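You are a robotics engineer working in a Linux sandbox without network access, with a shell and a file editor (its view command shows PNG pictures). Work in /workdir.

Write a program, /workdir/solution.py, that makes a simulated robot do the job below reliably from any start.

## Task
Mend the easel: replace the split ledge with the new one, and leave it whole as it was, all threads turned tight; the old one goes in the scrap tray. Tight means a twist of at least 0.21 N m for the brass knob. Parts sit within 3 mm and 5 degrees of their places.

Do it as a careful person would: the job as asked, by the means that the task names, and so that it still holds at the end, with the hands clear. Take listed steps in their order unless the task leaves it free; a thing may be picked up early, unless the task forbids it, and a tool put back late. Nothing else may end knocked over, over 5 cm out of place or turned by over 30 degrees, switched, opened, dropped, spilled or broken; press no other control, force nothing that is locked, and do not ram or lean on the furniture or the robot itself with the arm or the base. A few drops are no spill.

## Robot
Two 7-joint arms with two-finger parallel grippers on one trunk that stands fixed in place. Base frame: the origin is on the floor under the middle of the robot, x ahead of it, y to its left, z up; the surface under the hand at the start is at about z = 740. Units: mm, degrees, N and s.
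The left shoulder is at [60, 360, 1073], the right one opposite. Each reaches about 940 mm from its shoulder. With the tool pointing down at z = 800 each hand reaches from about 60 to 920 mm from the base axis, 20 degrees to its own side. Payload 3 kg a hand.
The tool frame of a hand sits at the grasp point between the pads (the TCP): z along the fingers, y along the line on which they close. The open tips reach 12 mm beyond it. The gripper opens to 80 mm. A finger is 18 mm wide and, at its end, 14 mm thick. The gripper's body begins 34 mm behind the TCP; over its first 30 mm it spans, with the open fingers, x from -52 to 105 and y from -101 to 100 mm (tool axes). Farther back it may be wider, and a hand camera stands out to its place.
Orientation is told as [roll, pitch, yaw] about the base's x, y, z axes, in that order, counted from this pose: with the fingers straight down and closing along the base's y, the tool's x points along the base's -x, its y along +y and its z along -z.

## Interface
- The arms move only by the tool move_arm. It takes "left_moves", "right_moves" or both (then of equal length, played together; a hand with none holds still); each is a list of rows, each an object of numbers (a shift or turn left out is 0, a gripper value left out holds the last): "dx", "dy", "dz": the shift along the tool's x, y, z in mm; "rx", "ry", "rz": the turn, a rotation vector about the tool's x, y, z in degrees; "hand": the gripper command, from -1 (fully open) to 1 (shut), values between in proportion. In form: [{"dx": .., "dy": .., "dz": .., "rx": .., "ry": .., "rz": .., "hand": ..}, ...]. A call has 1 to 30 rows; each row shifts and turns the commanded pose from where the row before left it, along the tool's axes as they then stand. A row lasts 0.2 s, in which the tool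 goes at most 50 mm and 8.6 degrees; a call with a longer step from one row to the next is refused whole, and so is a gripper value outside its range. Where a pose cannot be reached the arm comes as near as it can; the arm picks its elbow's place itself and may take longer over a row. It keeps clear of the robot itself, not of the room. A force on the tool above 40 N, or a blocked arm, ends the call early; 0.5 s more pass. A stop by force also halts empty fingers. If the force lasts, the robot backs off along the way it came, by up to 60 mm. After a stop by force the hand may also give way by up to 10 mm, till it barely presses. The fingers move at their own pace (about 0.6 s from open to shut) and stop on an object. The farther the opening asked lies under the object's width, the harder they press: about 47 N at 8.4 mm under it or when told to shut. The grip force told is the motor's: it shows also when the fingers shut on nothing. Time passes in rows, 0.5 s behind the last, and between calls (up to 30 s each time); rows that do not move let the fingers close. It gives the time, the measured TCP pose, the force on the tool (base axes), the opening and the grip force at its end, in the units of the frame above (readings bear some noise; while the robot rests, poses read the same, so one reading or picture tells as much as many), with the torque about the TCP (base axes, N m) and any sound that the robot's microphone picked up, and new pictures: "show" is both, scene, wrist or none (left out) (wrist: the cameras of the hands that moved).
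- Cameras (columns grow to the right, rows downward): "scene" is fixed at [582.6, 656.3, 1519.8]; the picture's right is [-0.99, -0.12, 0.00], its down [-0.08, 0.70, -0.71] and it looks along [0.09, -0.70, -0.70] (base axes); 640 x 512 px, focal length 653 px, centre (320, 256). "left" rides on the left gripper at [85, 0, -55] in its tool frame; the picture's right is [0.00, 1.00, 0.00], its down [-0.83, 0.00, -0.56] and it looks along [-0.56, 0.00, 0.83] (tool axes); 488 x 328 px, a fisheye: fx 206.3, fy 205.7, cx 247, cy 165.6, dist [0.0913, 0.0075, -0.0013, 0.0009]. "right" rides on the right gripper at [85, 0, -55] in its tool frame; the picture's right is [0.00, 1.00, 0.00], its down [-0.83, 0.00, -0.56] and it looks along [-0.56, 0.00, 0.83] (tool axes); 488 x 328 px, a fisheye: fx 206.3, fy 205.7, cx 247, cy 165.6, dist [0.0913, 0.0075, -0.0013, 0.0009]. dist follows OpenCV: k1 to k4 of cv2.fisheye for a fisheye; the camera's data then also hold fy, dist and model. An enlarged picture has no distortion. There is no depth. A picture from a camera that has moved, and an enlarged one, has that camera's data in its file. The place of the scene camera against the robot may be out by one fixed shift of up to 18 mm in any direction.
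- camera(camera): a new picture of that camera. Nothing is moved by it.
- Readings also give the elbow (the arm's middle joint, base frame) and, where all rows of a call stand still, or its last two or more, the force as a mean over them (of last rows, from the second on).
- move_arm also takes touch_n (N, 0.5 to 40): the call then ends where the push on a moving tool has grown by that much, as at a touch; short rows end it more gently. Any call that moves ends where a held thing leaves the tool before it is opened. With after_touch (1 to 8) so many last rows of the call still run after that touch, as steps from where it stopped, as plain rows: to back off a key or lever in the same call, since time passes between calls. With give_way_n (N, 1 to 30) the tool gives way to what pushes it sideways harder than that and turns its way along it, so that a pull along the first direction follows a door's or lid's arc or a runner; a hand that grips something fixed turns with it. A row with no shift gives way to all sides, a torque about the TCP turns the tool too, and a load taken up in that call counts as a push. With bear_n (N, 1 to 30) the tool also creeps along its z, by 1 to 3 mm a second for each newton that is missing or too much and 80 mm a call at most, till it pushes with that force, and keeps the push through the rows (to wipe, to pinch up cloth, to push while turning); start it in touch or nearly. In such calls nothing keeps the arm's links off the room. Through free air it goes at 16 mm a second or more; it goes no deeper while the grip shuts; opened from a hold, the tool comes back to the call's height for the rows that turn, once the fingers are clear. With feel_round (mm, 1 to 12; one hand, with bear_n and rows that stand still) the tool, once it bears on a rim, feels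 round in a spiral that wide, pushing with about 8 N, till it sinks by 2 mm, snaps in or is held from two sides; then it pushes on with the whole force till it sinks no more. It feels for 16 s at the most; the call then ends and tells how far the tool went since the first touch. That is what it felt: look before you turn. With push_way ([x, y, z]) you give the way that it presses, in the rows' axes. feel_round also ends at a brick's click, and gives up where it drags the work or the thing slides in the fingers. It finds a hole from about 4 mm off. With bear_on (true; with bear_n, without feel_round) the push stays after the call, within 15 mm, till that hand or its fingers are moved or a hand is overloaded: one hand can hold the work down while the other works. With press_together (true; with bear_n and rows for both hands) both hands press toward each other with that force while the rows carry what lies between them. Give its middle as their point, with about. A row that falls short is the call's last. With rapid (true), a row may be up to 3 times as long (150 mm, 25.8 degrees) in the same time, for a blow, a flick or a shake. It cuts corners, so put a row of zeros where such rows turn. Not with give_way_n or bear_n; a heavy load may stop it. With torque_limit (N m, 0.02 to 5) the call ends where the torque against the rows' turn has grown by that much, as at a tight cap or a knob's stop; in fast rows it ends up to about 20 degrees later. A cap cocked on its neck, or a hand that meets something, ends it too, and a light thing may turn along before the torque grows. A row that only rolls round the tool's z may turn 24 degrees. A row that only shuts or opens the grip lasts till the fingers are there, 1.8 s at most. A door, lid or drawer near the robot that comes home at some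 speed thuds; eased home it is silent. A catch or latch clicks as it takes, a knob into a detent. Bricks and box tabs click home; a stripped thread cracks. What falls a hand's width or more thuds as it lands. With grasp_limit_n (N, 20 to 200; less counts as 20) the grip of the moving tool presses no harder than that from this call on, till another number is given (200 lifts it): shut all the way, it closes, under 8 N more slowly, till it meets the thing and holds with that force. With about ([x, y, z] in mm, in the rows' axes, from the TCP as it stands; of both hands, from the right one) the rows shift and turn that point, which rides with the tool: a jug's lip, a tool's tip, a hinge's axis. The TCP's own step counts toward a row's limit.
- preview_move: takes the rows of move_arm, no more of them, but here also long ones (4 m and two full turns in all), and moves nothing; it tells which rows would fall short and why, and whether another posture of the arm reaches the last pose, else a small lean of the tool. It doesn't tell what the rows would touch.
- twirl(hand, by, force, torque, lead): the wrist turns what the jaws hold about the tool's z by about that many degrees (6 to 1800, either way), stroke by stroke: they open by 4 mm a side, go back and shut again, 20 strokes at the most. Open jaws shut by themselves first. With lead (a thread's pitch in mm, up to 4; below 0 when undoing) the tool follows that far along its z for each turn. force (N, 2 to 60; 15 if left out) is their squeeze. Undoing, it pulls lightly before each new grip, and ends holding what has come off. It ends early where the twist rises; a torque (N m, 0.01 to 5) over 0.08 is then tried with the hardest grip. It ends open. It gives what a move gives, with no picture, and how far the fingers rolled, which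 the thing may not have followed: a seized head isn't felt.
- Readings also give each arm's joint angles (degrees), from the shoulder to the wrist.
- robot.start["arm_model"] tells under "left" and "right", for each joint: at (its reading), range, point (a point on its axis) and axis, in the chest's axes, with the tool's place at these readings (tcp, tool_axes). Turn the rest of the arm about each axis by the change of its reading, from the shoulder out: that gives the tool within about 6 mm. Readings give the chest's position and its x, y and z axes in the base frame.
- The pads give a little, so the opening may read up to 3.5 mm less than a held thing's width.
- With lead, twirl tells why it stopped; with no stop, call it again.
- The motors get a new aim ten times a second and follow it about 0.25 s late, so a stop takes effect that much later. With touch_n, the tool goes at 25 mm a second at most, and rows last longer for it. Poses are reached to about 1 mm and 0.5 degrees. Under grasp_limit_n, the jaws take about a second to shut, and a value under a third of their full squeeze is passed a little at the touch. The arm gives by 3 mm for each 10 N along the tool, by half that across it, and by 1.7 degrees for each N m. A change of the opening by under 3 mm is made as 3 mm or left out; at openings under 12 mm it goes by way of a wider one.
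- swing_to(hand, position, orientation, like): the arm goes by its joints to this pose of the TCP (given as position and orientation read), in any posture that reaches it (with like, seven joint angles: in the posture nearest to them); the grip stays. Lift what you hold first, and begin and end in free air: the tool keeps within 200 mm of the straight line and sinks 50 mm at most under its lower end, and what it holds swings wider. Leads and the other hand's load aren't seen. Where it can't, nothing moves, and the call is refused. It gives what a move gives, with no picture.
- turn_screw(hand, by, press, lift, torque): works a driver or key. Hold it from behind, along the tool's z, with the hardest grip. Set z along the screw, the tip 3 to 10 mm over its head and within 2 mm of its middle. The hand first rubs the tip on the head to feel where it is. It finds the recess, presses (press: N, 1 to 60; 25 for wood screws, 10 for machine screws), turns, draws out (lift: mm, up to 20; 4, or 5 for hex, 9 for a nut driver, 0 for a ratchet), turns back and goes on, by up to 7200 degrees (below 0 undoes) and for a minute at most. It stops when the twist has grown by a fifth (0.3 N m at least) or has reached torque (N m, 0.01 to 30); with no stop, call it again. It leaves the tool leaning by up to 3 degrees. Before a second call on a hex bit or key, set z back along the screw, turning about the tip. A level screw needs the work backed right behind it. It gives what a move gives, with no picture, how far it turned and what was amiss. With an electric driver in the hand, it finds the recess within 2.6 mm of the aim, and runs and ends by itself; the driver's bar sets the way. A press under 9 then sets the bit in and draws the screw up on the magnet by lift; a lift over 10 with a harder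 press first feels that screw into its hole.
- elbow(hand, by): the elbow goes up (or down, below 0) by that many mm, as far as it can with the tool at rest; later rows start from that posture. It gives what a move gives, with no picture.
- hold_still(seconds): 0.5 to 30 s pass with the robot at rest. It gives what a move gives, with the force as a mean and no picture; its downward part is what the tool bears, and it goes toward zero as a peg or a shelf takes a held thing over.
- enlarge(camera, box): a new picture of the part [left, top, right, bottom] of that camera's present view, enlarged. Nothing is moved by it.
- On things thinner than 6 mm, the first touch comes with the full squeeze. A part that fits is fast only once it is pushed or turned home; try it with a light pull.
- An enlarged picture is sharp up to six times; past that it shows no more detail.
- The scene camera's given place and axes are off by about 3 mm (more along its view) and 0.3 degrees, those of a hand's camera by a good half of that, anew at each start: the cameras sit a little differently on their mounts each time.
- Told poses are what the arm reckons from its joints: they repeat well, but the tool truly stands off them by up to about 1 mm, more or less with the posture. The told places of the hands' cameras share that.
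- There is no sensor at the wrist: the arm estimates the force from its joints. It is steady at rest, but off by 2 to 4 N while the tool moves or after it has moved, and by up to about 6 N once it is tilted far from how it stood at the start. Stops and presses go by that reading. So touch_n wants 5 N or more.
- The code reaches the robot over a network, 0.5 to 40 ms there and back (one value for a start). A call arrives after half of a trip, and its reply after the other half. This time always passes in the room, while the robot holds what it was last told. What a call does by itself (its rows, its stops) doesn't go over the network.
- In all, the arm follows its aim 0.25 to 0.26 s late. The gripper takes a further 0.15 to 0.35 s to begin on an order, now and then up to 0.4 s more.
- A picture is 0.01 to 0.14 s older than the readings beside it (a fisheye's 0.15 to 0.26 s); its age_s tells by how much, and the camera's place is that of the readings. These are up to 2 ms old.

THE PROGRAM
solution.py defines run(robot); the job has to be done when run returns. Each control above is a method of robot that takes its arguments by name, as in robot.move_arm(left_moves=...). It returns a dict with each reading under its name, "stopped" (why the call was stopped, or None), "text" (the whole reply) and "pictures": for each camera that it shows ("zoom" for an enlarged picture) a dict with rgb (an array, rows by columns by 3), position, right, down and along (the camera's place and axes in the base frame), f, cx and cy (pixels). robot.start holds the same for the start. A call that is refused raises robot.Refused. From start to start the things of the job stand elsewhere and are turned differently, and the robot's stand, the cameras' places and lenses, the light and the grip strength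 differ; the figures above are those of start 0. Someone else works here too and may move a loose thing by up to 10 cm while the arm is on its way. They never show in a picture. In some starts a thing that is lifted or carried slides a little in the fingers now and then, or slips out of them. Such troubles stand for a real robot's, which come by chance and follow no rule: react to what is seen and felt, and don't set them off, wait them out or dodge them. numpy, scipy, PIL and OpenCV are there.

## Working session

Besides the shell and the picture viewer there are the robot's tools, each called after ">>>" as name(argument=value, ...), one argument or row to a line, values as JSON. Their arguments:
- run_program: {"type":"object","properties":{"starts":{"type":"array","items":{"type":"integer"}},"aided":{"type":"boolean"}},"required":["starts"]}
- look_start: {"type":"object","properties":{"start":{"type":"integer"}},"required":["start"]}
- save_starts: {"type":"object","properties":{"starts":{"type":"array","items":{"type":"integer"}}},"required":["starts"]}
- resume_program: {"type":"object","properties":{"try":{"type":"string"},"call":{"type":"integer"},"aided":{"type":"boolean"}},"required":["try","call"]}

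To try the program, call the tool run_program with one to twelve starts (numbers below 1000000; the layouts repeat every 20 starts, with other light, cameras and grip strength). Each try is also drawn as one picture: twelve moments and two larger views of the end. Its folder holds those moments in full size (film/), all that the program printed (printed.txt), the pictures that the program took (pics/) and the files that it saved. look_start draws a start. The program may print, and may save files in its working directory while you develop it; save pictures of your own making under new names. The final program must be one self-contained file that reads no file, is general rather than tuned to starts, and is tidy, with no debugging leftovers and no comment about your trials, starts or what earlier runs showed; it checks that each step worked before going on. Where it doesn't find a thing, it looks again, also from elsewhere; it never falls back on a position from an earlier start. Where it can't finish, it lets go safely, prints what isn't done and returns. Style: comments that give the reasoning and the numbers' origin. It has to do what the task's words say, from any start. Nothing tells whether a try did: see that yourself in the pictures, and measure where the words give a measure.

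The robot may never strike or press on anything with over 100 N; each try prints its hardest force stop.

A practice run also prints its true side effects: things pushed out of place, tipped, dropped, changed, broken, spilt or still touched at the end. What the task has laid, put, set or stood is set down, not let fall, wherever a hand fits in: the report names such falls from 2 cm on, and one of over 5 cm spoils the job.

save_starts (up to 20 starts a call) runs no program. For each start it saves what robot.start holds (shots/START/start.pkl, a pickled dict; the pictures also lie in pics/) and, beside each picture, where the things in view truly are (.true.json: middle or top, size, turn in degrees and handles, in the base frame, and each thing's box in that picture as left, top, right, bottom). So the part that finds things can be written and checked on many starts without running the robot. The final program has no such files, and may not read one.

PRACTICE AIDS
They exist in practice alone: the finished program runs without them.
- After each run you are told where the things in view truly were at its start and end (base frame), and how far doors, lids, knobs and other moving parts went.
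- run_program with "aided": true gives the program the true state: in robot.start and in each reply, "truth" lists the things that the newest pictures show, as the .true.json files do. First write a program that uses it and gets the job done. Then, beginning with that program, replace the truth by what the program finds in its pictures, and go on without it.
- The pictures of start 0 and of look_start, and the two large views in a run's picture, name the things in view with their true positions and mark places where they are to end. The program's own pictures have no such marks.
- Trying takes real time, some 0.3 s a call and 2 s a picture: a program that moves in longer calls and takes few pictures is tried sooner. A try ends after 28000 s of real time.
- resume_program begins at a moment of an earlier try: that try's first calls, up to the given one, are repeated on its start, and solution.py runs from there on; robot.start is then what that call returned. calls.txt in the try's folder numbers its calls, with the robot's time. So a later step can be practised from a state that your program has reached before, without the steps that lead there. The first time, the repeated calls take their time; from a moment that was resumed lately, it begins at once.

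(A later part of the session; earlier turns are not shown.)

```bash
cd /workdir; sed -n 650,735p src/50_job.py; python3 dev/l.py 042_start14 200 330 | cut -c1-220
```

```text
    def see_between_fingers(self, arm, part):
        T, share, view = self.examine(arm, part.model, part.pose, UPRIGHT, self.things(part), 6)
        if not part.shows(T, share, view) or norm((T - part.pose)[:3, 3]) > 7:
            part.misses += 1
            if part.misses > 1:
                part.lose()
            raise Setback(f"the {part.name} was no longer where it had been seen")
        # The height of a seat is known better than it can be seen, unless a thread sets it.
        seated = part.place == ON_EASEL and part.shape is not KNOB
        part.pose, part.misses = at_height(T, part.pose[2, 3]) if seated else T, 0
        if part.shape is KNOB and part.grip.lie is None:  # on a round thing, any grip is the first
            part.grip = part.grips[0]
            part.pose = pose(T[:3, 3], yaw_of(arm.pose) - yaw_of(part.grip.pose))

    def clasp(self, arm, part):
        arm.set_fingers(0)
        if not -4.5 < arm.opening - part.grip.width < 2:
            raise Setback(f"the fingers didn't close on the {part.name} as they should")

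    def lift(self, arm, part):
        """Lifts what the fingers have closed on, clear of the rods if it is on them."""
        x, _, z = (inv(arm.pose) @ part.pose @ part.grip.pose)[:3, 3]
        part.in_hand = pose((x, 0, z)) @ inv(part.grip.pose)  # the fingers centre and square it
        in_groove = part is self.canvas and part.place == ON_EASEL
        arm.load, part.place = part, HELD
        if in_groove:
            self.slide_canvas(arm, arm.pose, OVER_LIP, IN_FRONT)
        elif gap([(part.shape, part.pose)], [(RODS, self.easel)]) < 10:
            self.draw_off(arm)
        self.withdraw(arm)

    def slide_canvas(self, arm, seated, *stations):
        """Moves the tool through these shifts from its pose at the seat.

        The canvas keeps this low, since a long fall would leave it flat, where the fingers can't span it.
        """
        for station in stations:
            target = shifted(seated, self.easel[:3, :3] @ station)
            arm.feel_to(target, pace=5)
            if norm((arm.pose - target)[:3, 3]) > 4:
                raise Setback("the canvas met something in front of the rods")

    def draw_off(self, arm):
        """Straight up along the rods. A part that binds would lift the easel, so it is eased sideways then."""
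        part, start = arm.load, arm.pose
        target = shifted(start, (0, 0, max(self.floor + STUD_TOP + 6 - part.shape.lowest(start @ part.in_hand), 1)))
        for nudge in NUDGES:
            left = arm.feel_to(shifted(target, (*nudge, 0)), pace=5)
            if arm.laden:
                arm.feel_to(start, pace=5)
            elif left < 3:
                return
        self.let_go(arm, LOST)
        raise GiveUp(f"the {part.name} binds on the rods")

    def pick(self, arm, part):
        if arm.load is not part:
            self.reach_round(arm, part)
            self.clasp(arm, part)
            self.lift(arm, part)

    def pick_squarely(self, arm, part):
        """Takes the part by its first grip. Till that can be done, it is laid down anew or tipped toward upright."""
        for _ in range(12):
            self.pick(arm, part)
            if part.grip is part.grips[0]:
                return
            self.park(arm)
        raise GiveUp(f"the {part.name} couldn't be set upright")

    def free_spots(self, arm, part, room=10):
        """Bare pieces of mat where the hand fits, now and at the later steps; those near the part's own first."""
        others = self.things(part)
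        later = [ledge.grips[0].hand(self.easel @ ledge.seat) for ledge in (self.old, self.new)]
        later += [other.grip.hand(other.pose) for other in self.parts if other.place == LOOSE]
        points = apply(part.laid(), part.shape.points)
        low, high = points.min(0) - 6, points.max(0) + 6
        patch = np.array([(x, y, 0) for x in np.linspace(low[0], high[0], 5) for y in np.linspace(low[1], high[1], 9)])
        spots = product(range(-220, 110, 10), range(-320, 420, 10), (0, -90, 90, 180))
        for x, y, yaw in sorted(spots, key=lambda spot: norm(np.subtract(spot[:2], part.park)) + abs(spot[2])):
            spot = self.home @ pose((x, y, 0), yaw)
            T = spot @ part.laid()
            hands, wrist = [part.grip.hand(T)], (BEND, pose((T @ part.grip.pose)[:3, 3]) @ DOWN)
            if arm is self.owner(part) and not part.grip.tips:
                hands.append(part.grips_at(T)[0].hand(T))
     fit v200 KNOB [525.16 -21.31 938.14] [0. 0. -88.1] share 0.94 moved [-0.18 -0.11 0.34] (3)
 ends v200 KNOB 0.94
#201 347s l take_off/unscrew/begin_stroke [524.6 -19.6 956.5] [-0.3 0.1 -178.3] F[3.9 3.3 1.2] Tz 0.13 w46.4 g0.2 q7 -128 
#202 349s l take_off/unscrew/set_fingers [524.4 -21.1 956.7] [-0.2 0.2 -178.5] F[3.3 -0.9 0.5] Tz 0.09 w27.3 g17.0 q7 -128 
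#203 352s l take_off/unscrew/roll [523.7 -21.5 957.] [0. -0.1 1.5] F[-0.2 -1.4 2.2] Tz 0.18 w27.3 g16.8 q7 44 
#204 354s l begin_stroke/open/set_fingers [523.7 -21.4 957.] [0. -0.1 1.5] F[0.9 2.9 2.2] Tz 0.17 w46.4 g0.1 q7 44 
#205 357s l unscrew/begin_stroke/roll [524.7 -19.8 957.1] [-0.1 0. -177.8] F[1. 1.5 0.4] Tz 0.01 w46.4 g0.2 q7 -128 
     fit v206 KNOB [524.89 -21.69 938.7] [0. 0. -88.4] share 0.94 moved [-0.27 -0.38 0.56] (3)
 ends v206 KNOB 0.95
#207 358s l take_off/unscrew/begin_stroke [524.7 -19.8 957.1] [-0.1 0. -177.7] F[1. 1.5 0.3] Tz 0.02 w46.4 g0.1 q7 -128 
#208 359s l take_off/unscrew/set_fingers [524.4 -21.2 957.9] [0. 0.1 -177.8] F[0.2 -2.8 1.] Tz 0.05 w27.3 g16.7 q7 -128 
#209 363s l take_off/unscrew/roll [523.4 -21.4 958.6] [-0.1 -0.2 2.5] F[2.4 -3.1 3.1] Tz 0.0 w27.3 g16.9 q7 45 
#210 364s l unscrew/clasp/set_fingers [523.5 -21.5 958.5] [0.1 -0.1 2.5] F[0.1 -0.6 3.3] Tz -0.06 w27.0 g34.0 q7 45 
#211 365s l take_off/unscrew/comes_off [523.5 -21.1 958.8] [0. 0. 2.6] F[1.9 -2.2 -1.9] Tz -0.02 w27.0 g33.3 q7 45 
#212 366s l take_off/unscrew/comes_off [523.5 -21.4 958.6] [0.1 0. 2.6] F[0.5 -2.5 0.2] Tz 0.13 w27.0 g33.4 q7 45 
#213 368s l begin_stroke/open/set_fingers [523.5 -21.4 958.6] [0.1 0. 2.7] F[1.2 1.6 0.2] Tz 0.11 w45.8 g0.0 q7 46 
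#214 371s l unscrew/begin_stroke/roll [524.9 -19.8 957.9] [-0.2 0.2 -178.1] F[2.2 2.1 -0.1] Tz -0.01 w45.8 g0.1 q7 -128 
     fit v215 KNOB [524.86 -21.41 939.15] [0. 0. -87.8] share 0.94 moved [2.22 0.1 1.9] (3)
 ends v215 KNOB 0.94
#216 372s l take_off/unscrew/begin_stroke [524.9 -19.9 957.9] [-0.2 0.2 -178.] F[2.3 2.1 -0.1] Tz 0.0 w45.8 g0.1 q7 -128 
#217 374s l take_off/unscrew/set_fingers [524.4 -21.1 958.] [-0.1 0.3 -178.1] F[3.5 -3.5 0.4] Tz 0.01 w27.3 g13.8 q7 -128 
#218 377s l take_off/unscrew/roll [524.1 -21.8 958.3] [0.2 -0.1 1.9] F[3.4 -3.4 -0.2] Tz 0.0 w27.3 g14.2 q7 45 
#219 378s l unscrew/clasp/set_fingers [524. -21.4 958.5] [0. -0.1 1.9] F[3.8 -3.7 -0.1] Tz -0.02 w27.0 g34.0 q7 45 
#220 379s l take_off/unscrew/comes_off [523.8 -21.1 958.9] [0. -0.1 2.] F[3.4 -1.9 -3.2] Tz -0.05 w27.0 g33.7 q7 45 
#221 381s l take_off/unscrew/comes_off [523.8 -21.5 958.5] [0. -0.1 2.] F[3.9 -3.2 -0.4] Tz -0.05 w27.0 g33.0 q7 45 
#222 382s l begin_stroke/open/set_fingers [524. -21.6 958.5] [0.1 -0.1 2.] F[3.5 1.7 0.3] Tz 0.01 w45.8 g0.0 q7 45 
#223 385s l unscrew/begin_stroke/roll [525.2 -20. 958.1] [-0.2 0.2 -177.7] F[2.7 3.4 2.2] Tz 0.24 w45.8 g0.0 q7 -128 
     fit v224 KNOB [525.42 -21.75 939.78] [0. 0. -88.1] share 0.94 moved [0.51 -0.34 0.59] (3)
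 ends v224 KNOB 0.94
#225 387s l take_off/unscrew/begin_stroke [524.9 -20. 959.3] [-0.2 0.2 -177.7] F[3.3 2.6 2.] Tz 0.15 w45.8 g0.1 q7 -128 
#226 388s l take_off/unscrew/set_fingers [524.7 -21.2 959.2] [-0.1 0.3 -177.8] F[5.1 -2. 1.8] Tz 0.09 w27.3 g14.1 q7 -128 
#227 391s l take_off/unscrew/roll [523.9 -21.3 960.] [0. -0.1 2.1] F[1. -3.8 2.5] Tz 0.06 w27.3 g13.7 q7 45 
#228 392s l unscrew/clasp/set_fingers [523.8 -21.3 960.] [0. -0.1 2.2] F[1.8 -2.1 2.7] Tz 0.08 w27.0 g33.5 q7 45 
#229 394s l take_off/unscrew/comes_off [523.7 -21.1 960.4] [0. 0. 2.2] F[2.4 -2.5 -0.5] Tz 0.08 w27.0 g33.4 q7 45 
#230 395s l take_off/unscrew/comes_off [523.5 -21.1 959.7] [0. -0.1 2.2] F[1.2 -2.4 0.8] Tz 0.08 w27.0 g33.5 q7 45 
#231 396s l begin_stroke/open/set_fingers [524.4 -19.6 959.2] [0.2 0. 2.2] F[1.1 0.9 0.1] Tz 0.12 w45.8 g0.1 q7 45 
#232 399s l unscrew/begin_stroke/roll [524.3 -19.8 959.3] [-0.3 0.1 -177.8] F[1.7 3.2 0.6] Tz 0.12 w45.8 g0.1 q7 -128 
     fit v233 KNOB [525.15 -21.5 940.43] [0. 0. -87.7] share 0.93 moved [-0.27 0.25 0.65] (3)
 ends v233 KNOB 0.94
#234 400s l take_off/unscrew/begin_stroke [524.3 -19.8 959.4] [-0.3 0.1 -177.7] F[1.7 3.2 0.7] Tz 0.11 w45.8 g0.0 q7 -128 
#235 401s l take_off/unscrew/set_fingers [524.5 -21.3 959.3] [-0.1 0.2 -177.8] F[1.9 -1.6 1.9] Tz 0.14 w27.3 g13.9 q7 -128 
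#236 405s l take_off/unscrew/roll [523.9 -21.3 959.4] [0.2 -0.1 2.5] F[3.6 -0.9 1.4] Tz 0.1 w27.3 g14.2 q7 45 
#237 406s l unscrew/clasp/set_fingers [523.9 -21.2 959.3] [0.1 -0.1 2.8] F[3. -0.6 0.6] Tz 0.08 w27.0 g33.0 q7 45 
#238 407s l take_off/unscrew/comes_off [523.8 -21.2 960.8] [0.1 -0.1 2.8] F[2.2 -0.5 -0.4] Tz 0.09 w27.0 g33.4 q7 45 
#239 409s l take_off/unscrew/comes_off [524.8 -19.3 967.4] [0.2 -0.1 2.5] F[1.8 2.1 -0.4] Tz -0.12 w27.0 g33.6 q7 45 
#240 410s l draw_off/feel_to/move T [524.8 -19.2 968.2] [0.2 -0.1 2.5] F[3. 2.6 0.4] Tz -0.07 w27.0 g34.3 q7 45 
#241 411s l withdraw/rise/move [525.1 -19.9 987.7] [0.2 0. 2.5] F[2.6 0.2 -1.1] Tz 0.09 w17.4 g0.1 q7 45 STOP row 2: the held thing left the tool; the commanded pose is now the measured one 
!! take_off Setback('the right knob slipped out of the fingers')
#242 412s l back_off/open/set_fingers [524.9 -19.9 987.7] [0.2 0. 2.5] F[2.5 0.2 -1.] Tz 0.08 w46.4 g0.2 q7 45 
== take_off right knob
== recover left right knob
== check_seat left right knob
#243 413s l go/travel/move [524.9 -19.7 993.5] [0.2 -0.1 2.5] F[3.1 1.6 -0.6] Tz -0.04 w46.4 g0.1 q7 44 
#244 416s l go/travel/move [495.5 34.8 1014.3] [0. -0.2 -90.5] F[3.6 1.3 0.7] Tz 0.16 w46.4 g0.0 q7 -53 
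     fit v245 EASEL [526.44 33.89 750.2] [0. 0. -0.11] share 0.62 moved [0.94 -0.5 0.] (3)
     fit v245 KNOB [526.84 -22.72 934.2] [0. 0. -0.11] share 0.05 moved [0.51 -1.61 0.] (1)
#246 423s l go/travel/move [557. 33.6 1015.5] [-0.3 0.4 -90.] F[1.6 0.1 1.1] Tz 0.14 w46.4 g0.0 q7 -54 
     fit v247 EASEL [526.13 33.92 750.2] [0. 0. -0.29] share 0.63 moved [-0.31 0.02 0.] (3)
     fit v247 KNOB [527.23 -24.33 934.2] [0. 0. -0.29] share 0.07 moved [1.38 -3.25 0.] (1)
 off inf
#248 430s l go/travel/move [495.6 34.7 1015.1] [0.2 -0.2 -90.4] F[3.2 1. 0.6] Tz 0.06 w46.4 g0.1 q7 -53 
     fit v249 EASEL [525.58 33.83 750.2] [0. 0. -0.37] share 0.70 moved [-0.55 -0.09 0.] (1)
     fit v249 KNOB [526.92 33.43 959.2] [120.44 -133.77 -0.] share 0.90 moved [-0.65 -0.4 0.] (58)
#250 445s l go/travel/move [526.7 31.9 1066.] [0.1 -0.2 -89.9] F[1. 2. 1.8] Tz 0.02 w46.4 g0.1 q7 -54 
#252 448s l go/travel/move [527.2 33.3 1066.] [0. 0. -0.2] F[1.6 1.8 0.6] Tz 0.02 w46.4 g0.1 q7 36 
     fit v251 KNOB [527.68 33.86 959.11] [90. 155.88 0.] share 0.95 moved [0.56 0.95 0.73] (14)
 ends v251 KNOB 0.95
 ends v253 KNOB 0.91
     fit v251 KNOB [527.59 33.76 958.68] [90. 155.88 0.] share 0.95 moved [-0.09 -0.1 -0.43] (2)
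     fit v253 KNOB [527.9 33.8 958.88] [90. 155.88 0.] share 0.95 moved [0.22 -0.06 -0.24] (1)
 ends v251 KNOB 0.95
 ends v253 KNOB 0.91
     fit v251 KNOB [527.59 33.76 958.68] [90. 155.88 0.] share 0.95 moved [-0.09 -0.11 -0.43] (2)
     fit v253 KNOB [527.9 33.8 958.88] [90. 155.88 0.] share 0.95 moved [0.22 -0.06 -0.23] (1)
 ends v251 KNOB 0.94
 ends v253 KNOB 0.90
     fit v251 KNOB [527.59 33.75 958.66] [149.23 100.65 0.] share 0.95 moved [-0.08 -0.12 -0.45] (2)
     fit v253 KNOB [527.9 33.8 958.89] [149.23 100.65 0.] share 0.95 moved [0.22 -0.06 -0.23] (1)
 ends v251 KNOB 0.96
 ends v253 KNOB 0.93
     fit v251 KNOB [527.59 33.77 958.69] [43.55 174.65 0.] share 0.95 moved [-0.09 -0.09 -0.41] (1)
     fit v253 KNOB [527.9 33.8 958.86] [43.55 174.65 0.] share 0.94 moved [0.23 -0.06 -0.24] (1)
 confirm right knob guess [1.55 -0.9 208.18] [89.5 156.17 0.] -> [2.1 0.05 208.91] [89.5 156.17 0.] share 0.95 borne True
#254 460s l go/travel/move [527.4 33.9 1020.4] [-0.4 0.2 -149.7] F[1.9 0.9 1.9] Tz 0.21 w46.4 g0.1 q7 -112 
     fit v255 KNOB [526.73 33.41 958.45] [90. 155.88 0.] share 0.91 moved [-0.95 -0.45 -0.66] (3)
 ends v255 KNOB 0.87
!! take_off Setback('the hand had no room at the right knob')
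== take_off right knob
#256 466s l go/travel/move [527.2 34. 1020.2] [-0.3 0.2 29.8] F[3.2 1.4 2.3] Tz 0.07 w46.4 g0.2 q7 66 
     fit v257 KNOB [527.7 33.7 959.] [90. 155.88 0.] share 0.92 moved [0.97 0.29 0.55] (3)
 ends v257 KNOB 0.88
!! take_off Setback('the hand had no room at the right knob')
== take_off right knob
#258 467s l go/travel/move [527.5 33.4 1017.1] [0.3 0.1 30.2] F[2.2 2.6 2.3] Tz 0.12 w46.4 g0.0 q7 66 
     fit v259 KNOB [527.99 34.19 958.34] [90. 155.88 0.] share 0.92 moved [0.29 0.49 -0.66] (3)
 ends v259 KNOB 0.89
!! take_off Setback('the hand had no room at the right knob')
== take_off right knob
#260 473s l go/travel/move [527.5 33.4 1017.3] [0.2 0.2 -150.2] F[1.4 2.7 0.4] Tz 0.02 w46.4 g0.1 q7 -113 
     fit v261 KNOB [526.86 33.45 958.58] [90. 155.88 0.] share 0.91 moved [-1.13 -0.74 0.24] (3)
 ends v261 KNOB 0.88
!! take_off Setback('the hand had no room at the right knob')
== take_off right knob
#262 474s l go/travel/move [527.9 33.4 1020.2] [0.2 -0.2 -150.1] F[2.3 2. -0.1] Tz -0.01 w46.4 g0.1 q7 -113 
     fit v263 KNOB [526.75 33.49 958.63] [90. 155.88 0.] share 0.91 moved [-1.55 -0.86 -2.33] (3)
 ends v263 KNOB 0.87
#264 475s l reach_round/open/set_fingers [527.7 33.4 1020.] [0.1 -0.3 -150.1] F[2.3 2.1 -0.1] Tz 0.01 w46.4 g0.1 q7 -113 
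#265 477s l go/travel/move [526.5 33.3 995.4] [0. -19.7 -149.9] F[2.4 3.2 0.2] Tz 0.15 w46.4 g0.0 q7 -125 
#266 479s l reach_round/feel_to/move T [526.8 33.6 957.9] [-0.1 -20.2 -149.9] F[1.7 2.5 0.9] Tz 0.03 w46.4 g0.1 q7 -126 
#267 481s l reach_round/feel_to/move T [526.8 33.7 950.5] [-0.1 -20.2 -149.9] F[3.2 3. 1.6] Tz 0.11 w46.4 g0.1 q7 -126 
     fit v268 KNOB [527.48 33.8 959.27] [90. 155.88 0.] share 0.83 moved [0.76 0.33 0.69] (3)
 ends v268 KNOB 0.85
#269 482s l pick/reach_round/move T [527.7 33.7 950.5] [0. -19.7 -149.9] F[1.3 2.5 0.7] Tz 0.13 w46.4 g0.1 q7 -126 
#270 483s l pick/clasp/set_fingers [527.7 33.7 950.5] [0. -19.7 -149.9] F[1.5 2.6 0.7] Tz 0.15 w27.0 g35.5 q7 -126 
#271 484s l withdraw/rise/move [527.2 33.9 981.4] [0. -19.7 -149.9] F[2.3 3.3 -1.] Tz 0.02 w27.0 g35.4 q7 -125 
== park left
#272 487s l go/travel/move [527. 33.9 989.7] [0. -19.7 -149.9] F[2.3 1.4 -1.] Tz 0.01 w27.0 g34.8 q7 -125 
#273 490s l go/travel/move [483.1 204.6 989.1] [-0.1 12.9 -75.] F[1. 0.6 0.3] Tz 0.16 w27.0 g34.5 q7 -46 
#274 492s l go/travel/move [481.6 204.5 853.3] [0.2 13. -74.9] F[2.2 2. 1.1] Tz 0.19 w27.0 g34.9 q7 -34 
#275 496s l go/travel/move [437.9 374.8 853.9] [0.6 46.2 0.2] F[0.6 0.4 -2.] Tz -0.22 w27.0 g35.4 q7 0 
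#276 497s l go/travel/move [437. 375.2 827.1] [-0.1 46.1 0.2] F[1.6 0.9 -0.9] Tz -0.1 w27.0 g34.9 q7 0 
== see_load left
     fit v277 KNOB [446.43 374.97 829.5] [86.5 -86.41 -56.15] share 0.84 moved [1.36 -0.27 -1.02] (1)
 ends v277 KNOB 0.89
 ends v277 KNOB 0.89
 in hand [-1.9 -0.25 -0.47] [-0.12 0. 0.11]
#278 500s l set_down/feel_to/move T [435.7 375.1 777.] [0.1 45.8 0.3] F[1.2 -0.4 -0.7] Tz 0.01 w27.0 g34.8 q7 1 
#279 502s l set_down/feel_to/move T [435.4 374.6 768.8] [-0.1 46.3 0.2] F[2.7 2.8 -0.5] Tz 0.22 w27.0 g34.4 q7 1 STOP row 7: touch; the commanded pose now li 
#280 503s l set_down/feel_to/move T [435.3 375.9 768.8] [0.1 45.8 0.3] F[1.9 0.2 -1.3] Tz -0.03 w27.0 g34.4 q7 1 STOP row 3: touch; the commanded pose now li 
#281 504s l let_go/open/set_fingers [435.3 375.9 768.8] [0.1 45.8 0.3] F[1.9 0.1 -1.6] Tz -0.05 w44.9 g0.1 q7 1 
#282 506s l withdraw/rise/move [435.8 376. 820.3] [0.1 45.7 0.3] F[0.1 0. -0.7] Tz -0.11 w44.9 g0.0 q7 0 
== recover left right knob
#283 507s l go/travel/move [436. 375.9 822.8] [0.1 45.8 0.3] F[1.7 1.3 -2.1] Tz -0.12 w44.9 g0.0 q7 0 
#284 511s l go/travel/move [433.1 376.3 886.8] [0.3 -0.3 -90.1] F[2.7 1. 0.] Tz -0.04 w44.9 g0.1 q7 -93 
#286 514s l go/travel/move [433.2 375.7 887.1] [0.1 0.3 0.1] F[3.5 1.7 0.6] Tz -0.02 w44.9 g0.0 q7 -4 
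     fit v285 KNOB [457.65 375.96 757.25] [48.53 -47.79 -79.54] share 0.86 moved [0.34 -4.73 -0.01] (14)
 ends v285 KNOB 0.11
     fit v285 KNOB [457.64 375.87 757.28] [48.42 -47.97 -79.84] share 0.84 moved [-0.01 -0.09 0.03] (1)
 ends v285 KNOB 0.68
 ends v287 KNOB 0.95
     fit v285 KNOB [457.64 375.87 757.28] [48.42 -47.97 -79.84] share 0.84 moved [-0. 0.01 0.] (2)
     fit v287 KNOB [458.04 375.83 756.75] [48.42 -47.97 -79.84] share 0.95 moved [0.4 -0.05 -0.53] (1)
 ends v285 KNOB 0.68
 ends v287 KNOB 0.95
     fit v285 KNOB [457.64 375.87 757.28] [48.42 -47.97 -79.84] share 0.84 moved [-0. -0.01 -0.] (2)
     fit v287 KNOB [458.04 375.83 756.75] [48.42 -47.97 -79.84] share 0.95 moved [0.4 -0.05 -0.53] (1)
 ends v285 KNOB 0.68
 ends v287 KNOB 0.95
     fit v285 KNOB [457.62 375.57 756.48] [48.42 -47.97 -79.84] share 0.77 moved [-0.02 -0.3 -0.8] (1)
     fit v287 KNOB [458.04 375.83 756.75] [48.42 -47.97 -79.84] share 0.95 moved [0.4 -0.05 -0.53] (1)
 confirm right knob guess [-83.06 341.3 21.6] [87.01 -86.29 -55.9] -> [-70.14 341.6 7.08] [48.54 -47.78 -79.52] share 0.77 borne True
#288 525s l reach_round/open/set_fingers [433.2 375.8 887.1] [0.1 0.3 0.1] F[3.4 1.8 0.6] Tz -0.03 w44.9 g0.2 q7 -4 
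#289 531s l go/travel/move [443.3 375.4 820.2] [-0.2 0. -179.4] F[4.2 1.5 1.] Tz 0.35 w44.9 g0.1 q7 -179 
#290 534s l reach_round/feel_to/move T [442.5 374.9 774.2] [0.2 0.1 -179.9] F[1.2 3.2 1.6] Tz 0.19 w44.9 g0.0 q7 -178 
#291 536s l reach_round/feel_to/move T [442.3 375.9 766.1] [-0.2 0. -179.3] F[2.7 2.2 2.1] Tz 0.11 w44.9 g0.1 q7 -177 
     fit v292 KNOB [456.93 375.51 756.41] [48.16 -48.41 -80.56] share 0.85 moved [-0.71 -0.36 -0.87] (3)
 ends v292 KNOB 0.84
#293 537s l pick/reach_round/move T [442.1 376. 765.1] [0.2 0.1 179.6] F[2.5 -0.8 1.7] Tz 0.0 w44.9 g0.0 q7 -178 
#294 538s l pick/clasp/set_fingers [442.1 376.1 765.1] [0.2 0.1 179.7] F[2.5 -0.7 1.7] Tz -0.02 w26.7 g34.8 q7 -178 
#295 540s l withdraw/rise/move [441.6 375.5 827.3] [0.2 0.1 179.7] F[3.7 1. -0.1] Tz 0.09 w26.7 g34.9 q7 -182 
== park left
#296 546s l go/travel/move [468. 385. 827.2] [0.1 0.3 0.] F[2.5 2.2 0.6] Tz 0.14 w26.7 g35.2 q7 -7 
== see_load left
     fit v297 KNOB [454.9 384.75 819.43] [48.18 49.04 81.29] share 0.81 moved [1.77 -0.26 0.84] (1)
 ends v297 KNOB 0.83
 ends v297 KNOB 0.83
 in hand [-1.94 0.05 -0.67] [0.01 0. -1.18]
#298 550s l set_down/feel_to/move T [466.2 385.2 773.4] [0.2 -0.2 -0.8] F[3.4 2.5 1.7] Tz 0.29 w26.7 g34.9 q7 -14 
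#299 552s l set_down/feel_to/move T [465.5 384.5 765.2] [-0.2 0.2 -1.3] F[2.3 2.3 0.9] Tz 0.31 w26.7 g34.8 q7 -15 STOP row 7: touch; the commanded pose now li 
#300 553s l set_down/feel_to/move T [465.2 385.5 765.] [0. -0.3 -1.2] F[1.9 1.2 1.8] Tz 0.2 w26.7 g34.6 q7 -16 STOP row 3: touch; the commanded pose now li 
#301 554s l let_go/open/set_fingers [465.2 385.5 765.] [0. -0.3 -1.2] F[2.3 1.5 0.8] Tz 0.21 w44.7 g0.2 q7 -16 
#302 555s l withdraw/rise/move [465.3 385.8 821.] [0. -0.3 -1.2] F[1. 1.1 0.2] Tz -0.14 w44.7 g0.1 q7 -10 
#303 561s l go/travel/move [467.7 385.3 836.8] [-0.2 0. 180.] F[2. 2. -0.3] Tz 0.12 w44.7 g0.1 q7 -181 
     fit v304 KNOB [451.29 384.81 754.98] [48.69 46.89 78.48] share 0.97 moved [-0.88 -0.7 -2.11] (3)
 ends v304 KNOB 1.00
#305 562s l reach_round/open/set_fingers [467.7 385.3 836.8] [-0.2 0. -179.9] F[1.9 2. -0.3] Tz 0.12 w44.7 g0.1 q7 -180 
#306 563s l go/travel/move [466.5 383.4 821.4] [0.2 -15.6 177.8] F[3. 2.5 1.2] Tz 0.26 w44.7 g0.1 q7 -181 
#307 566s l reach_round/feel_to/move T [466.1 384.8 772.7] [0.2 -15.6 177.8] F[1.4 1.7 1.9] Tz 0.08 w44.7 g0.1 q7 -179 
#308 568s l reach_round/feel_to/move T [465.8 383.4 764.5] [-0.1 -16.2 177.9] F[2.2 1.4 0.3] Tz 0.09 w44.7 g0.0 q7 -179 
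     fit v309 KNOB [451.5 385.04 756.57] [48.65 46.97 78.61] share 0.95 moved [-2.76 0.1 -0.9] (3)
 ends v309 KNOB 0.92
#310 569s l pick/reach_round/move T [466.3 384.9 765.2] [0.2 -15.6 177.8] F[2. 0.8 1.] Tz -0.05 w44.7 g0.0 q7 -179 
#311 571s l pick/clasp/set_fingers [466.3 385. 765.1] [0.2 -15.6 177.8] F[1.9 0.8 1.3] Tz -0.04 w27.0 g35.3 q7 -179 
#312 572s l withdraw/rise/move [465.9 385.4 826.9] [0.2 -15.6 177.8] F[3.2 1.6 -0.8] Tz -0.05 w27.0 g34.7 q7 -182 
== park left
#313 575s l go/travel/move [466.2 385.1 830.2] [0.2 -15.6 177.8] F[2.1 1.9 -1.2] Tz -0.15 w27.0 g34.8 q7 -182 
#314 576s l go/travel/move [462.1 388.7 831.1] [0.1 -8.4 -161.1] F[3.8 2.4 0.4] Tz 0.18 w0.0 g27.5 q7 -168 STOP row 4: the held thing left the tool; the commanded pose is now the measured on
!! park Setback('the right knob slipped out of the fingers')
!! take_off Setback('the right knob slipped out of the fingers')
#315 577s l back_off/open/set_fingers [462. 388.7 831.2] [0.1 -8.4 -161.1] F[3.5 2.3 0.3] Tz 0.19 w45.2 g0.1 q7 -168 
== park left
```

```bash
cd /workdir; ls runs | tail -12; cat runs/042_start15/printed.txt; grep -n "slipped" runs/042_start15/log.txt | head; cat dev/x_far.py; cat dev/x_rand.py
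```

```text
040_start10
040_start9
041_start10
041_start9
042_start108
042_start114
042_start117
042_start119
042_start13
042_start14
042_start15
042_start24
rec new ledge 1 0.61 loo [16, 174, 12] [0.0, 0.0, 1.0] #34
Trying again: the canvas holder slipped out of the fingers.
rec canvas holder 1 0.74 loo [-87, 29, 7] [-0.1, -0.0, 1.0] #427
Trying again: the hand had no room at the canvas holder.
Trying again: the hand had no room at the canvas holder.
Trying again: the hand had no room at the canvas holder.
Trying again: the hand had no room at the canvas holder.
Stopped, as the hand had no room at the canvas holder. Not done: put on the canvas holder; put on the crown bar; screw the left knob tight; screw the right knob tight; take the hand clear.
real 1283 cpu 151 calls 441 offs [0.1, 0.4, inf]
813:!! put_on Setback('the canvas holder slipped out of the fingers')


# test harness: lays a part on the other arm's side of the board, and loses it
def _plant(self, part, xy):
    owner = self.turn_to(self.left)
    self.persist(self.pick, owner, part); self.set_down(owner, self.home @ pose((-150, 0, 0)) @ part.rest)
    self.turn_to(self.right); self.persist(self.pick, self.right, part)
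    self.set_down(self.right, self.home @ pose((*xy, 0), 0 if part.shape is not KNOB else yaw_of(part.pose)) @ part.rest)
    part.pose = shifted(part.pose, (0, 40, 100)); part.lose()
    print('PLANTED', part.name, '#', _S['n'])
_take0 = Job.take_off
def _take(self, part):
    _take0(self, part)
    if part in (self.knobs[0], self.holder) and not getattr(part, 'planted', False):
        part.planted = True
        _plant(self, part, (40, -210) if part is self.knobs[0] else (30, -200))
        self.persist(_take0, self, part)
Job.take_off = _take


# test harness: opens the fingers at a random moment of some carries
_R = dict(rng=None, left={}, phase='off', job=None, P=0.5)
_LEN = {'left knob': 620, 'right knob': 680, 'crown bar': 480, 'canvas holder': 640, 'canvas': 480, 'split ledge': 700, 'new ledge': 600}
_play0 = Arm.play
def _play(self, rows, **o):
    part = self.load
    if part and 'about' not in o:
        key = part.name, _R['phase']
        if key not in _R['left']:
            _R['left'][key] = _R['rng'].uniform(0, _LEN[part.name]) if _R['rng'].random() < _R['P'] else 1e9
        for k, row in enumerate(rows[:26]):
            _R['left'][key] -= norm([row.get(a, 0) for a in ('dx', 'dy', 'dz')])
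            if _R['left'][key] < 0:
                _R['left'][key] = 1e9
                cut = [dict(r) for r in rows[:k + 4]]; cut[k]['hand'] = 1 - (self.opening + 4) / 40
                self.call('move_arm', **{f'{self.name}_moves': cut}, **o)
                self.call('move_arm', **{f'{self.name}_moves': [{'hand': 1}]})
                print('DROP', *key, (inv(_R['job'].easel) @ self.pose)[:3, 3].round(), '#', _S['n']); _L('DROP', *key)
                _play0(self, [{}])
                raise Setback('caught it again')
    return _play0(self, rows, **o)
Arm.play = _play
_seen = {}
_call1 = Arm.call
def _call2(self, control, **kw):
    stop = _call1(self, control, **kw)
    if control == 'enlarge':
        t = self.readings.get('truth') or []
        t = t.get('things', t) if isinstance(t, dict) else t
        for name in {o['name'] for o in t}: _seen[name] = [o for o in t if o['name'] == name]
    return stop
Arm.call = _call2
_recover1 = Job.recover
def _recover(self, arm, part):
    _seen.clear()
    try: _recover1(self, arm, part)
    finally:
        name = {'canvas': 'little canvas', 'left knob': 'brass knob', 'right knob': 'brass knob'}.get(part.name, part.name)
        c = [(apply(inv(self.easel), o['centre']).round().astype(int).tolist(), o['tilt']) for o in _seen.get(name, [])]
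        m = apply(inv(self.easel) @ part.pose, part.shape.middle)
        if part.place == LOST or not any(norm(m - a) < 5 and abs(t - tilt_of(part.pose)) < 8 for a, t in c): print('   TRUTH', c)
Job.recover = _recover
def _do(self):
    _R['job'] = self
    self.persist(self.survey)
    gone = set()
    steps = [(self.take_off, p, []) for p in (*self.knobs, self.crown, self.holder, self.canvas)] + [(self.scrap, self.old, [])]
    steps += [(self.put_on, self.new, []), (self.put_on, self.canvas, [self.new]), (self.put_on, self.holder, [self.new, self.canvas]), (self.put_on, self.crown, [])]
    steps += [(self.screw_on, k, [self.crown]) for k in self.knobs]
    for i, (step, part, needs) in enumerate(steps):
        _R['phase'] = 'off' if i < 6 else 'on'
        if gone & {part, *needs}: continue
        try: self.persist(step, part)
        except (Setback, GiveUp) as e:
            print('FAILED', part.name, e, '#', _S['n']); self.stand_down(); gone.add(part)
            if part.place == ON_EASEL or gap([(part.shape, self.beneath(part))], [(FOOT, self.easel)]) < 5: break
    self.rest(self.working)
Job.do = _do
_run1 = run
def run(robot):
    _R['rng'] = np.random.default_rng(int(abs(robot.start['left_position'][0] * 10)) + int(robot.start['pictures']['left']['rgb'].sum()) % 1000)
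    _run1(robot)
```

```bash
cd /workdir; sed -n 795,816p runs/042_start15/log.txt | cut -c1-230; ls runs/042_start15 | tail -20; ls runs/042_start15/film; cat dev/x_tumble.py
```

```text
      fit v402 HOLDER [431.24 364.91 751.4 ] [-0.14  9.71 -0.03] share 0.77 moved [ 0.02 -0.52 -2.28]
      fit v402 HOLDER [431.34 363.93 751.08] [ 0.17  9.14 -0.02] share 0.84 moved [-0.12  1.5   2.59]
      ends v402 HOLDER 0.73
#403 709s l put_on/lower_onto_seat/line_up/pick_squarely/pick/reach_round/open/set_fingers  [423.9 363.4 839. ] [ -0.1   0.  -90.1] F[-1.   0.6  0.5] Tz 0.23 w65.6 g0.1 q7 -90  
#404 710s l put_on/lower_onto_seat/line_up/pick_squarely/pick/reach_round/go/travel/move  [423.1 364.4 819.8] [ -9.2  -0.1 -90.1] F[-1.5  0.1  0.8] Tz 0.34 w65.6 g0.0 q7 -89  
#405 713s l put_on/lower_onto_seat/line_up/pick_squarely/pick/reach_round/feel_to/move {'touch_n': 6.0} [422.8 364.  777.8] [ -9.1   0.6 -90.2] F[-0.3 -0.3 -0.2] Tz 0.24 w65.6 g0.1 q7 -85  
#406 715s l put_on/lower_onto_seat/line_up/pick_squarely/pick/reach_round/feel_to/move {'touch_n': 6.0} [422.9 364.1 769. ] [ -9.1  -0.1 -90.1] F[-0.4  0.4  1.4] Tz 0.15 w65.6 g0.0 q7 -86  
#407 look left [123, 52, 376, 306] put_on/lower_onto_seat/line_up/pick_squarely/pick/reach_round/see_between_fingers/examine/look
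      fit v407 HOLDER [432.05 364.12 751.36] [0.16 9.15 0.04] share 0.91 moved [0.71 0.19 0.27]
      fit v407 HOLDER [431.68 366.55 752.79] [ 0.16  9.15 -0.01] share 0.45 moved [-0.38  0.16 -0.52]
      fit v407 HOLDER [432.04 361.6  751.09] [0.16 9.15 0.03] share 0.70 moved [ 0.   -0.24  1.69]
      ends v407 HOLDER 0.81
#408 716s l put_on/lower_onto_seat/line_up/pick_squarely/pick/reach_round/move {'touch_n': 6.0} [424.4 364.3 770.1] [ -9.1  -0.1 -90.1] F[-1.1  0.1  0.4] Tz 0.04 w65.6 g0.1 q7 -86  
#409 718s l put_on/lower_onto_seat/line_up/pick_squarely/pick/clasp/set_fingers  [424.3 364.1 770. ] [ -9.4   0.2 -90.1] F[-0.1  0.4  0.7] Tz 0.02 w47.3 g36.7 q7 -86  
#410 719s l put_on/lower_onto_seat/line_up/pick_squarely/pick/lift/withdraw/rise/move  [423.9 364.  820.8] [ -9.4   0.2 -90.1] F[-0.8  0.2 -2.7] Tz -0.04 w47.3 g37.4 q7 -89  
#411 721s l put_on/lower_onto_seat/line_up/see_easel/go_to_look/go/travel/move  [457.6 150.1 822.6] [ -3.3  -0.1 -89.8] F[-1.3  1.1 -0.2] Tz 0.08 w47.3 g36.9 q7 -58  
#412 723s l put_on/lower_onto_seat/line_up/see_easel/go_to_look/go/travel/move  [455.9 149.8 934.1] [ -3.3  -0.1 -89.9] F[ 0.1  1.1 -1.8] Tz 0.03 w47.3 g37.3 q7 -65  
#413 724s l put_on/lower_onto_seat/line_up/see_easel/go_to_look/go/travel/move  [474.   32.6 934.2] [  0.    0.2 -89.4] F[0.1 2.5 0.4] Tz 0.06 w7.5 g0.0 q7 -47 STOP stopped in row 5 (left hand): the held thing left the tool; the c
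!! put_on Setback('the canvas holder slipped out of the fingers')
#414 726s l back_off/open/set_fingers  [474.1  32.6 933.7] [  0.    0.2 -89.4] F[-0.2  1.2  0.5] Tz 0.11 w66.5 g0.0 q7 -47  
== put_on canvas holder
== recover left canvas holder
v0358.png
v0363.png
v0364.png
v0376.png
v0379.png
v0384.png
v0389.png
v0390.png
v0399.png
v0402.png
v0407.png
v0417.png
v0419.png
v0421.png
v0424.png
v0427.png
v0431.png
v0435.png
v0438.png
v0441.png
00_0s.png
01_33s.png
02_77s.png
03_100s.png
04_145s.png
05_188s.png
06_266s.png
07_328s.png
08_456s.png
09_570s.png
10_766s.png
11_811s.png


# test harness: opens the fingers at a random moment of some carries
_R = dict(rng=None, left={}, phase='off', job=None, P=0.0)
_LEN = {'left knob': 620, 'right knob': 680, 'crown bar': 480, 'canvas holder': 640, 'canvas': 480, 'split ledge': 700, 'new ledge': 600}
_play0 = Arm.play
def _play(self, rows, **o):
    part = self.load
    if part and 'about' not in o:
        key = part.name, _R['phase']
        if key not in _R['left']:
            _R['left'][key] = _R['rng'].uniform(0, _LEN[part.name]) if _R['rng'].random() < _R['P'] else 1e9
        for k, row in enumerate(rows[:26]):
            _R['left'][key] -= norm([row.get(a, 0) for a in ('dx', 'dy', 'dz')])
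            if _R['left'][key] < 0:
                _R['left'][key] = 1e9
                cut = [dict(r) for r in rows[:k + 4]]; cut[k]['hand'] = 1 - (self.opening + 4) / 40
                self.call('move_arm', **{f'{self.name}_moves': cut}, **o)
                self.call('move_arm', **{f'{self.name}_moves': [{'hand': 1}]})
                print('DROP', *key, (inv(_R['job'].easel) @ self.pose)[:3, 3].round(), '#', _S['n']); _L('DROP', *key)
                _play0(self, [{}])
                raise Setback('caught it again')
    return _play0(self, rows, **o)
Arm.play = _play
_seen = {}
_call1 = Arm.call
def _call2(self, control, **kw):
    stop = _call1(self, control, **kw)
    if control == 'enlarge':
        t = self.readings.get('truth') or []
        t = t.get('things', t) if isinstance(t, dict) else t
        for name in {o['name'] for o in t}: _seen[name] = [o for o in t if o['name'] == name]
    return stop
Arm.call = _call2
_recover1 = Job.recover
def _recover(self, arm, part):
    _seen.clear()
    try: _recover1(self, arm, part)
    finally:
        name = {'canvas': 'little canvas', 'left knob': 'brass knob', 'right knob': 'brass knob'}.get(part.name, part.name)
        c = [(apply(inv(self.easel), o['centre']).round().astype(int).tolist(), o['tilt']) for o in _seen.get(name, [])]
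        m = apply(inv(self.easel) @ part.pose, part.shape.middle)
        if part.place == LOST or not any(norm(m - a) < 5 and abs(t - tilt_of(part.pose)) < 8 for a, t in c): print('   TRUTH', c)
Job.recover = _recover
def _tumble(self, part):
    arm = self.turn_to(self.owner(part)); rng = _R['rng']
    self.persist(self.pick, arm, part)
    spot = next(self.free_spots(arm, part))
    xy = (-90, 300) if arm.side > 0 else (-10, -240)
    if part.shape is KNOB: xy = (-60, 290)
    H = self.home @ pose((*xy, 140), -90 * arm.side) @ DOWN
    self.go(arm, H)
    roll = rng.uniform(55, 80)
    arm.move(pose(H[:3, 3], turn=(0, roll, 0)) @ shifted(H, -H[:3, 3]))
    arm.call('move_arm', **{f'{arm.name}_moves': [{'hand': -1}, {}, {}]})
    part.pose = arm.pose @ part.in_hand; arm.load, part.place, part.fallen = None, LOST, True
    arm.rise(40); arm.move(shifted(H, (0, 0, 40)))
    print('TUMBLE', part.name, round(roll), '#', _S['n'])
def _do(self):
    _R['job'] = self
    self.persist(self.survey)
    gone = set()
    def _off(part):
        self.take_off(part)
    def _again(part):
        if part.place != LOST and not part.fallen: _tumble(self, part)
        (self.scrap if part is self.old else self.take_off)(part)
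    steps = [(self.take_off, p, []) for p in (*self.knobs, self.crown, self.holder, self.canvas)] + [(self.scrap, self.old, [])]
    steps += [(self.put_on, self.new, []), (self.put_on, self.canvas, [self.new]), (self.put_on, self.holder, [self.new, self.canvas]), (self.put_on, self.crown, [])]
    steps += [(self.screw_on, k, [self.crown]) for k in self.knobs]
    pick = [self.parts[k] for k in _R['rng'].choice([0, 1, 3, 4, 5, 6], 3, replace=False)]
    for p in pick:
        k = 0 if p is self.new else [q for _, q, _ in steps].index(p) + (p is not self.old)
        steps[k:k + (p is self.old)] = [(_again, p, [])]
    for i, (step, part, needs) in enumerate(steps):
        if gone & {part, *needs}: continue
        try: self.persist(step, part)
        except (Setback, GiveUp) as e:
            print('FAILED', part.name, e, '#', _S['n']); self.stand_down(); gone.add(part)
            if part.place == ON_EASEL or gap([(part.shape, self.beneath(part))], [(FOOT, self.easel)]) < 5: break
    self.rest(self.working)
Job.do = _do
_run1 = run
def run(robot):
    _R['rng'] = np.random.default_rng(int(abs(robot.start['left_position'][0] * 10)) + int(robot.start['pictures']['left']['rgb'].sum()) % 1000)
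    _run1(robot)
```

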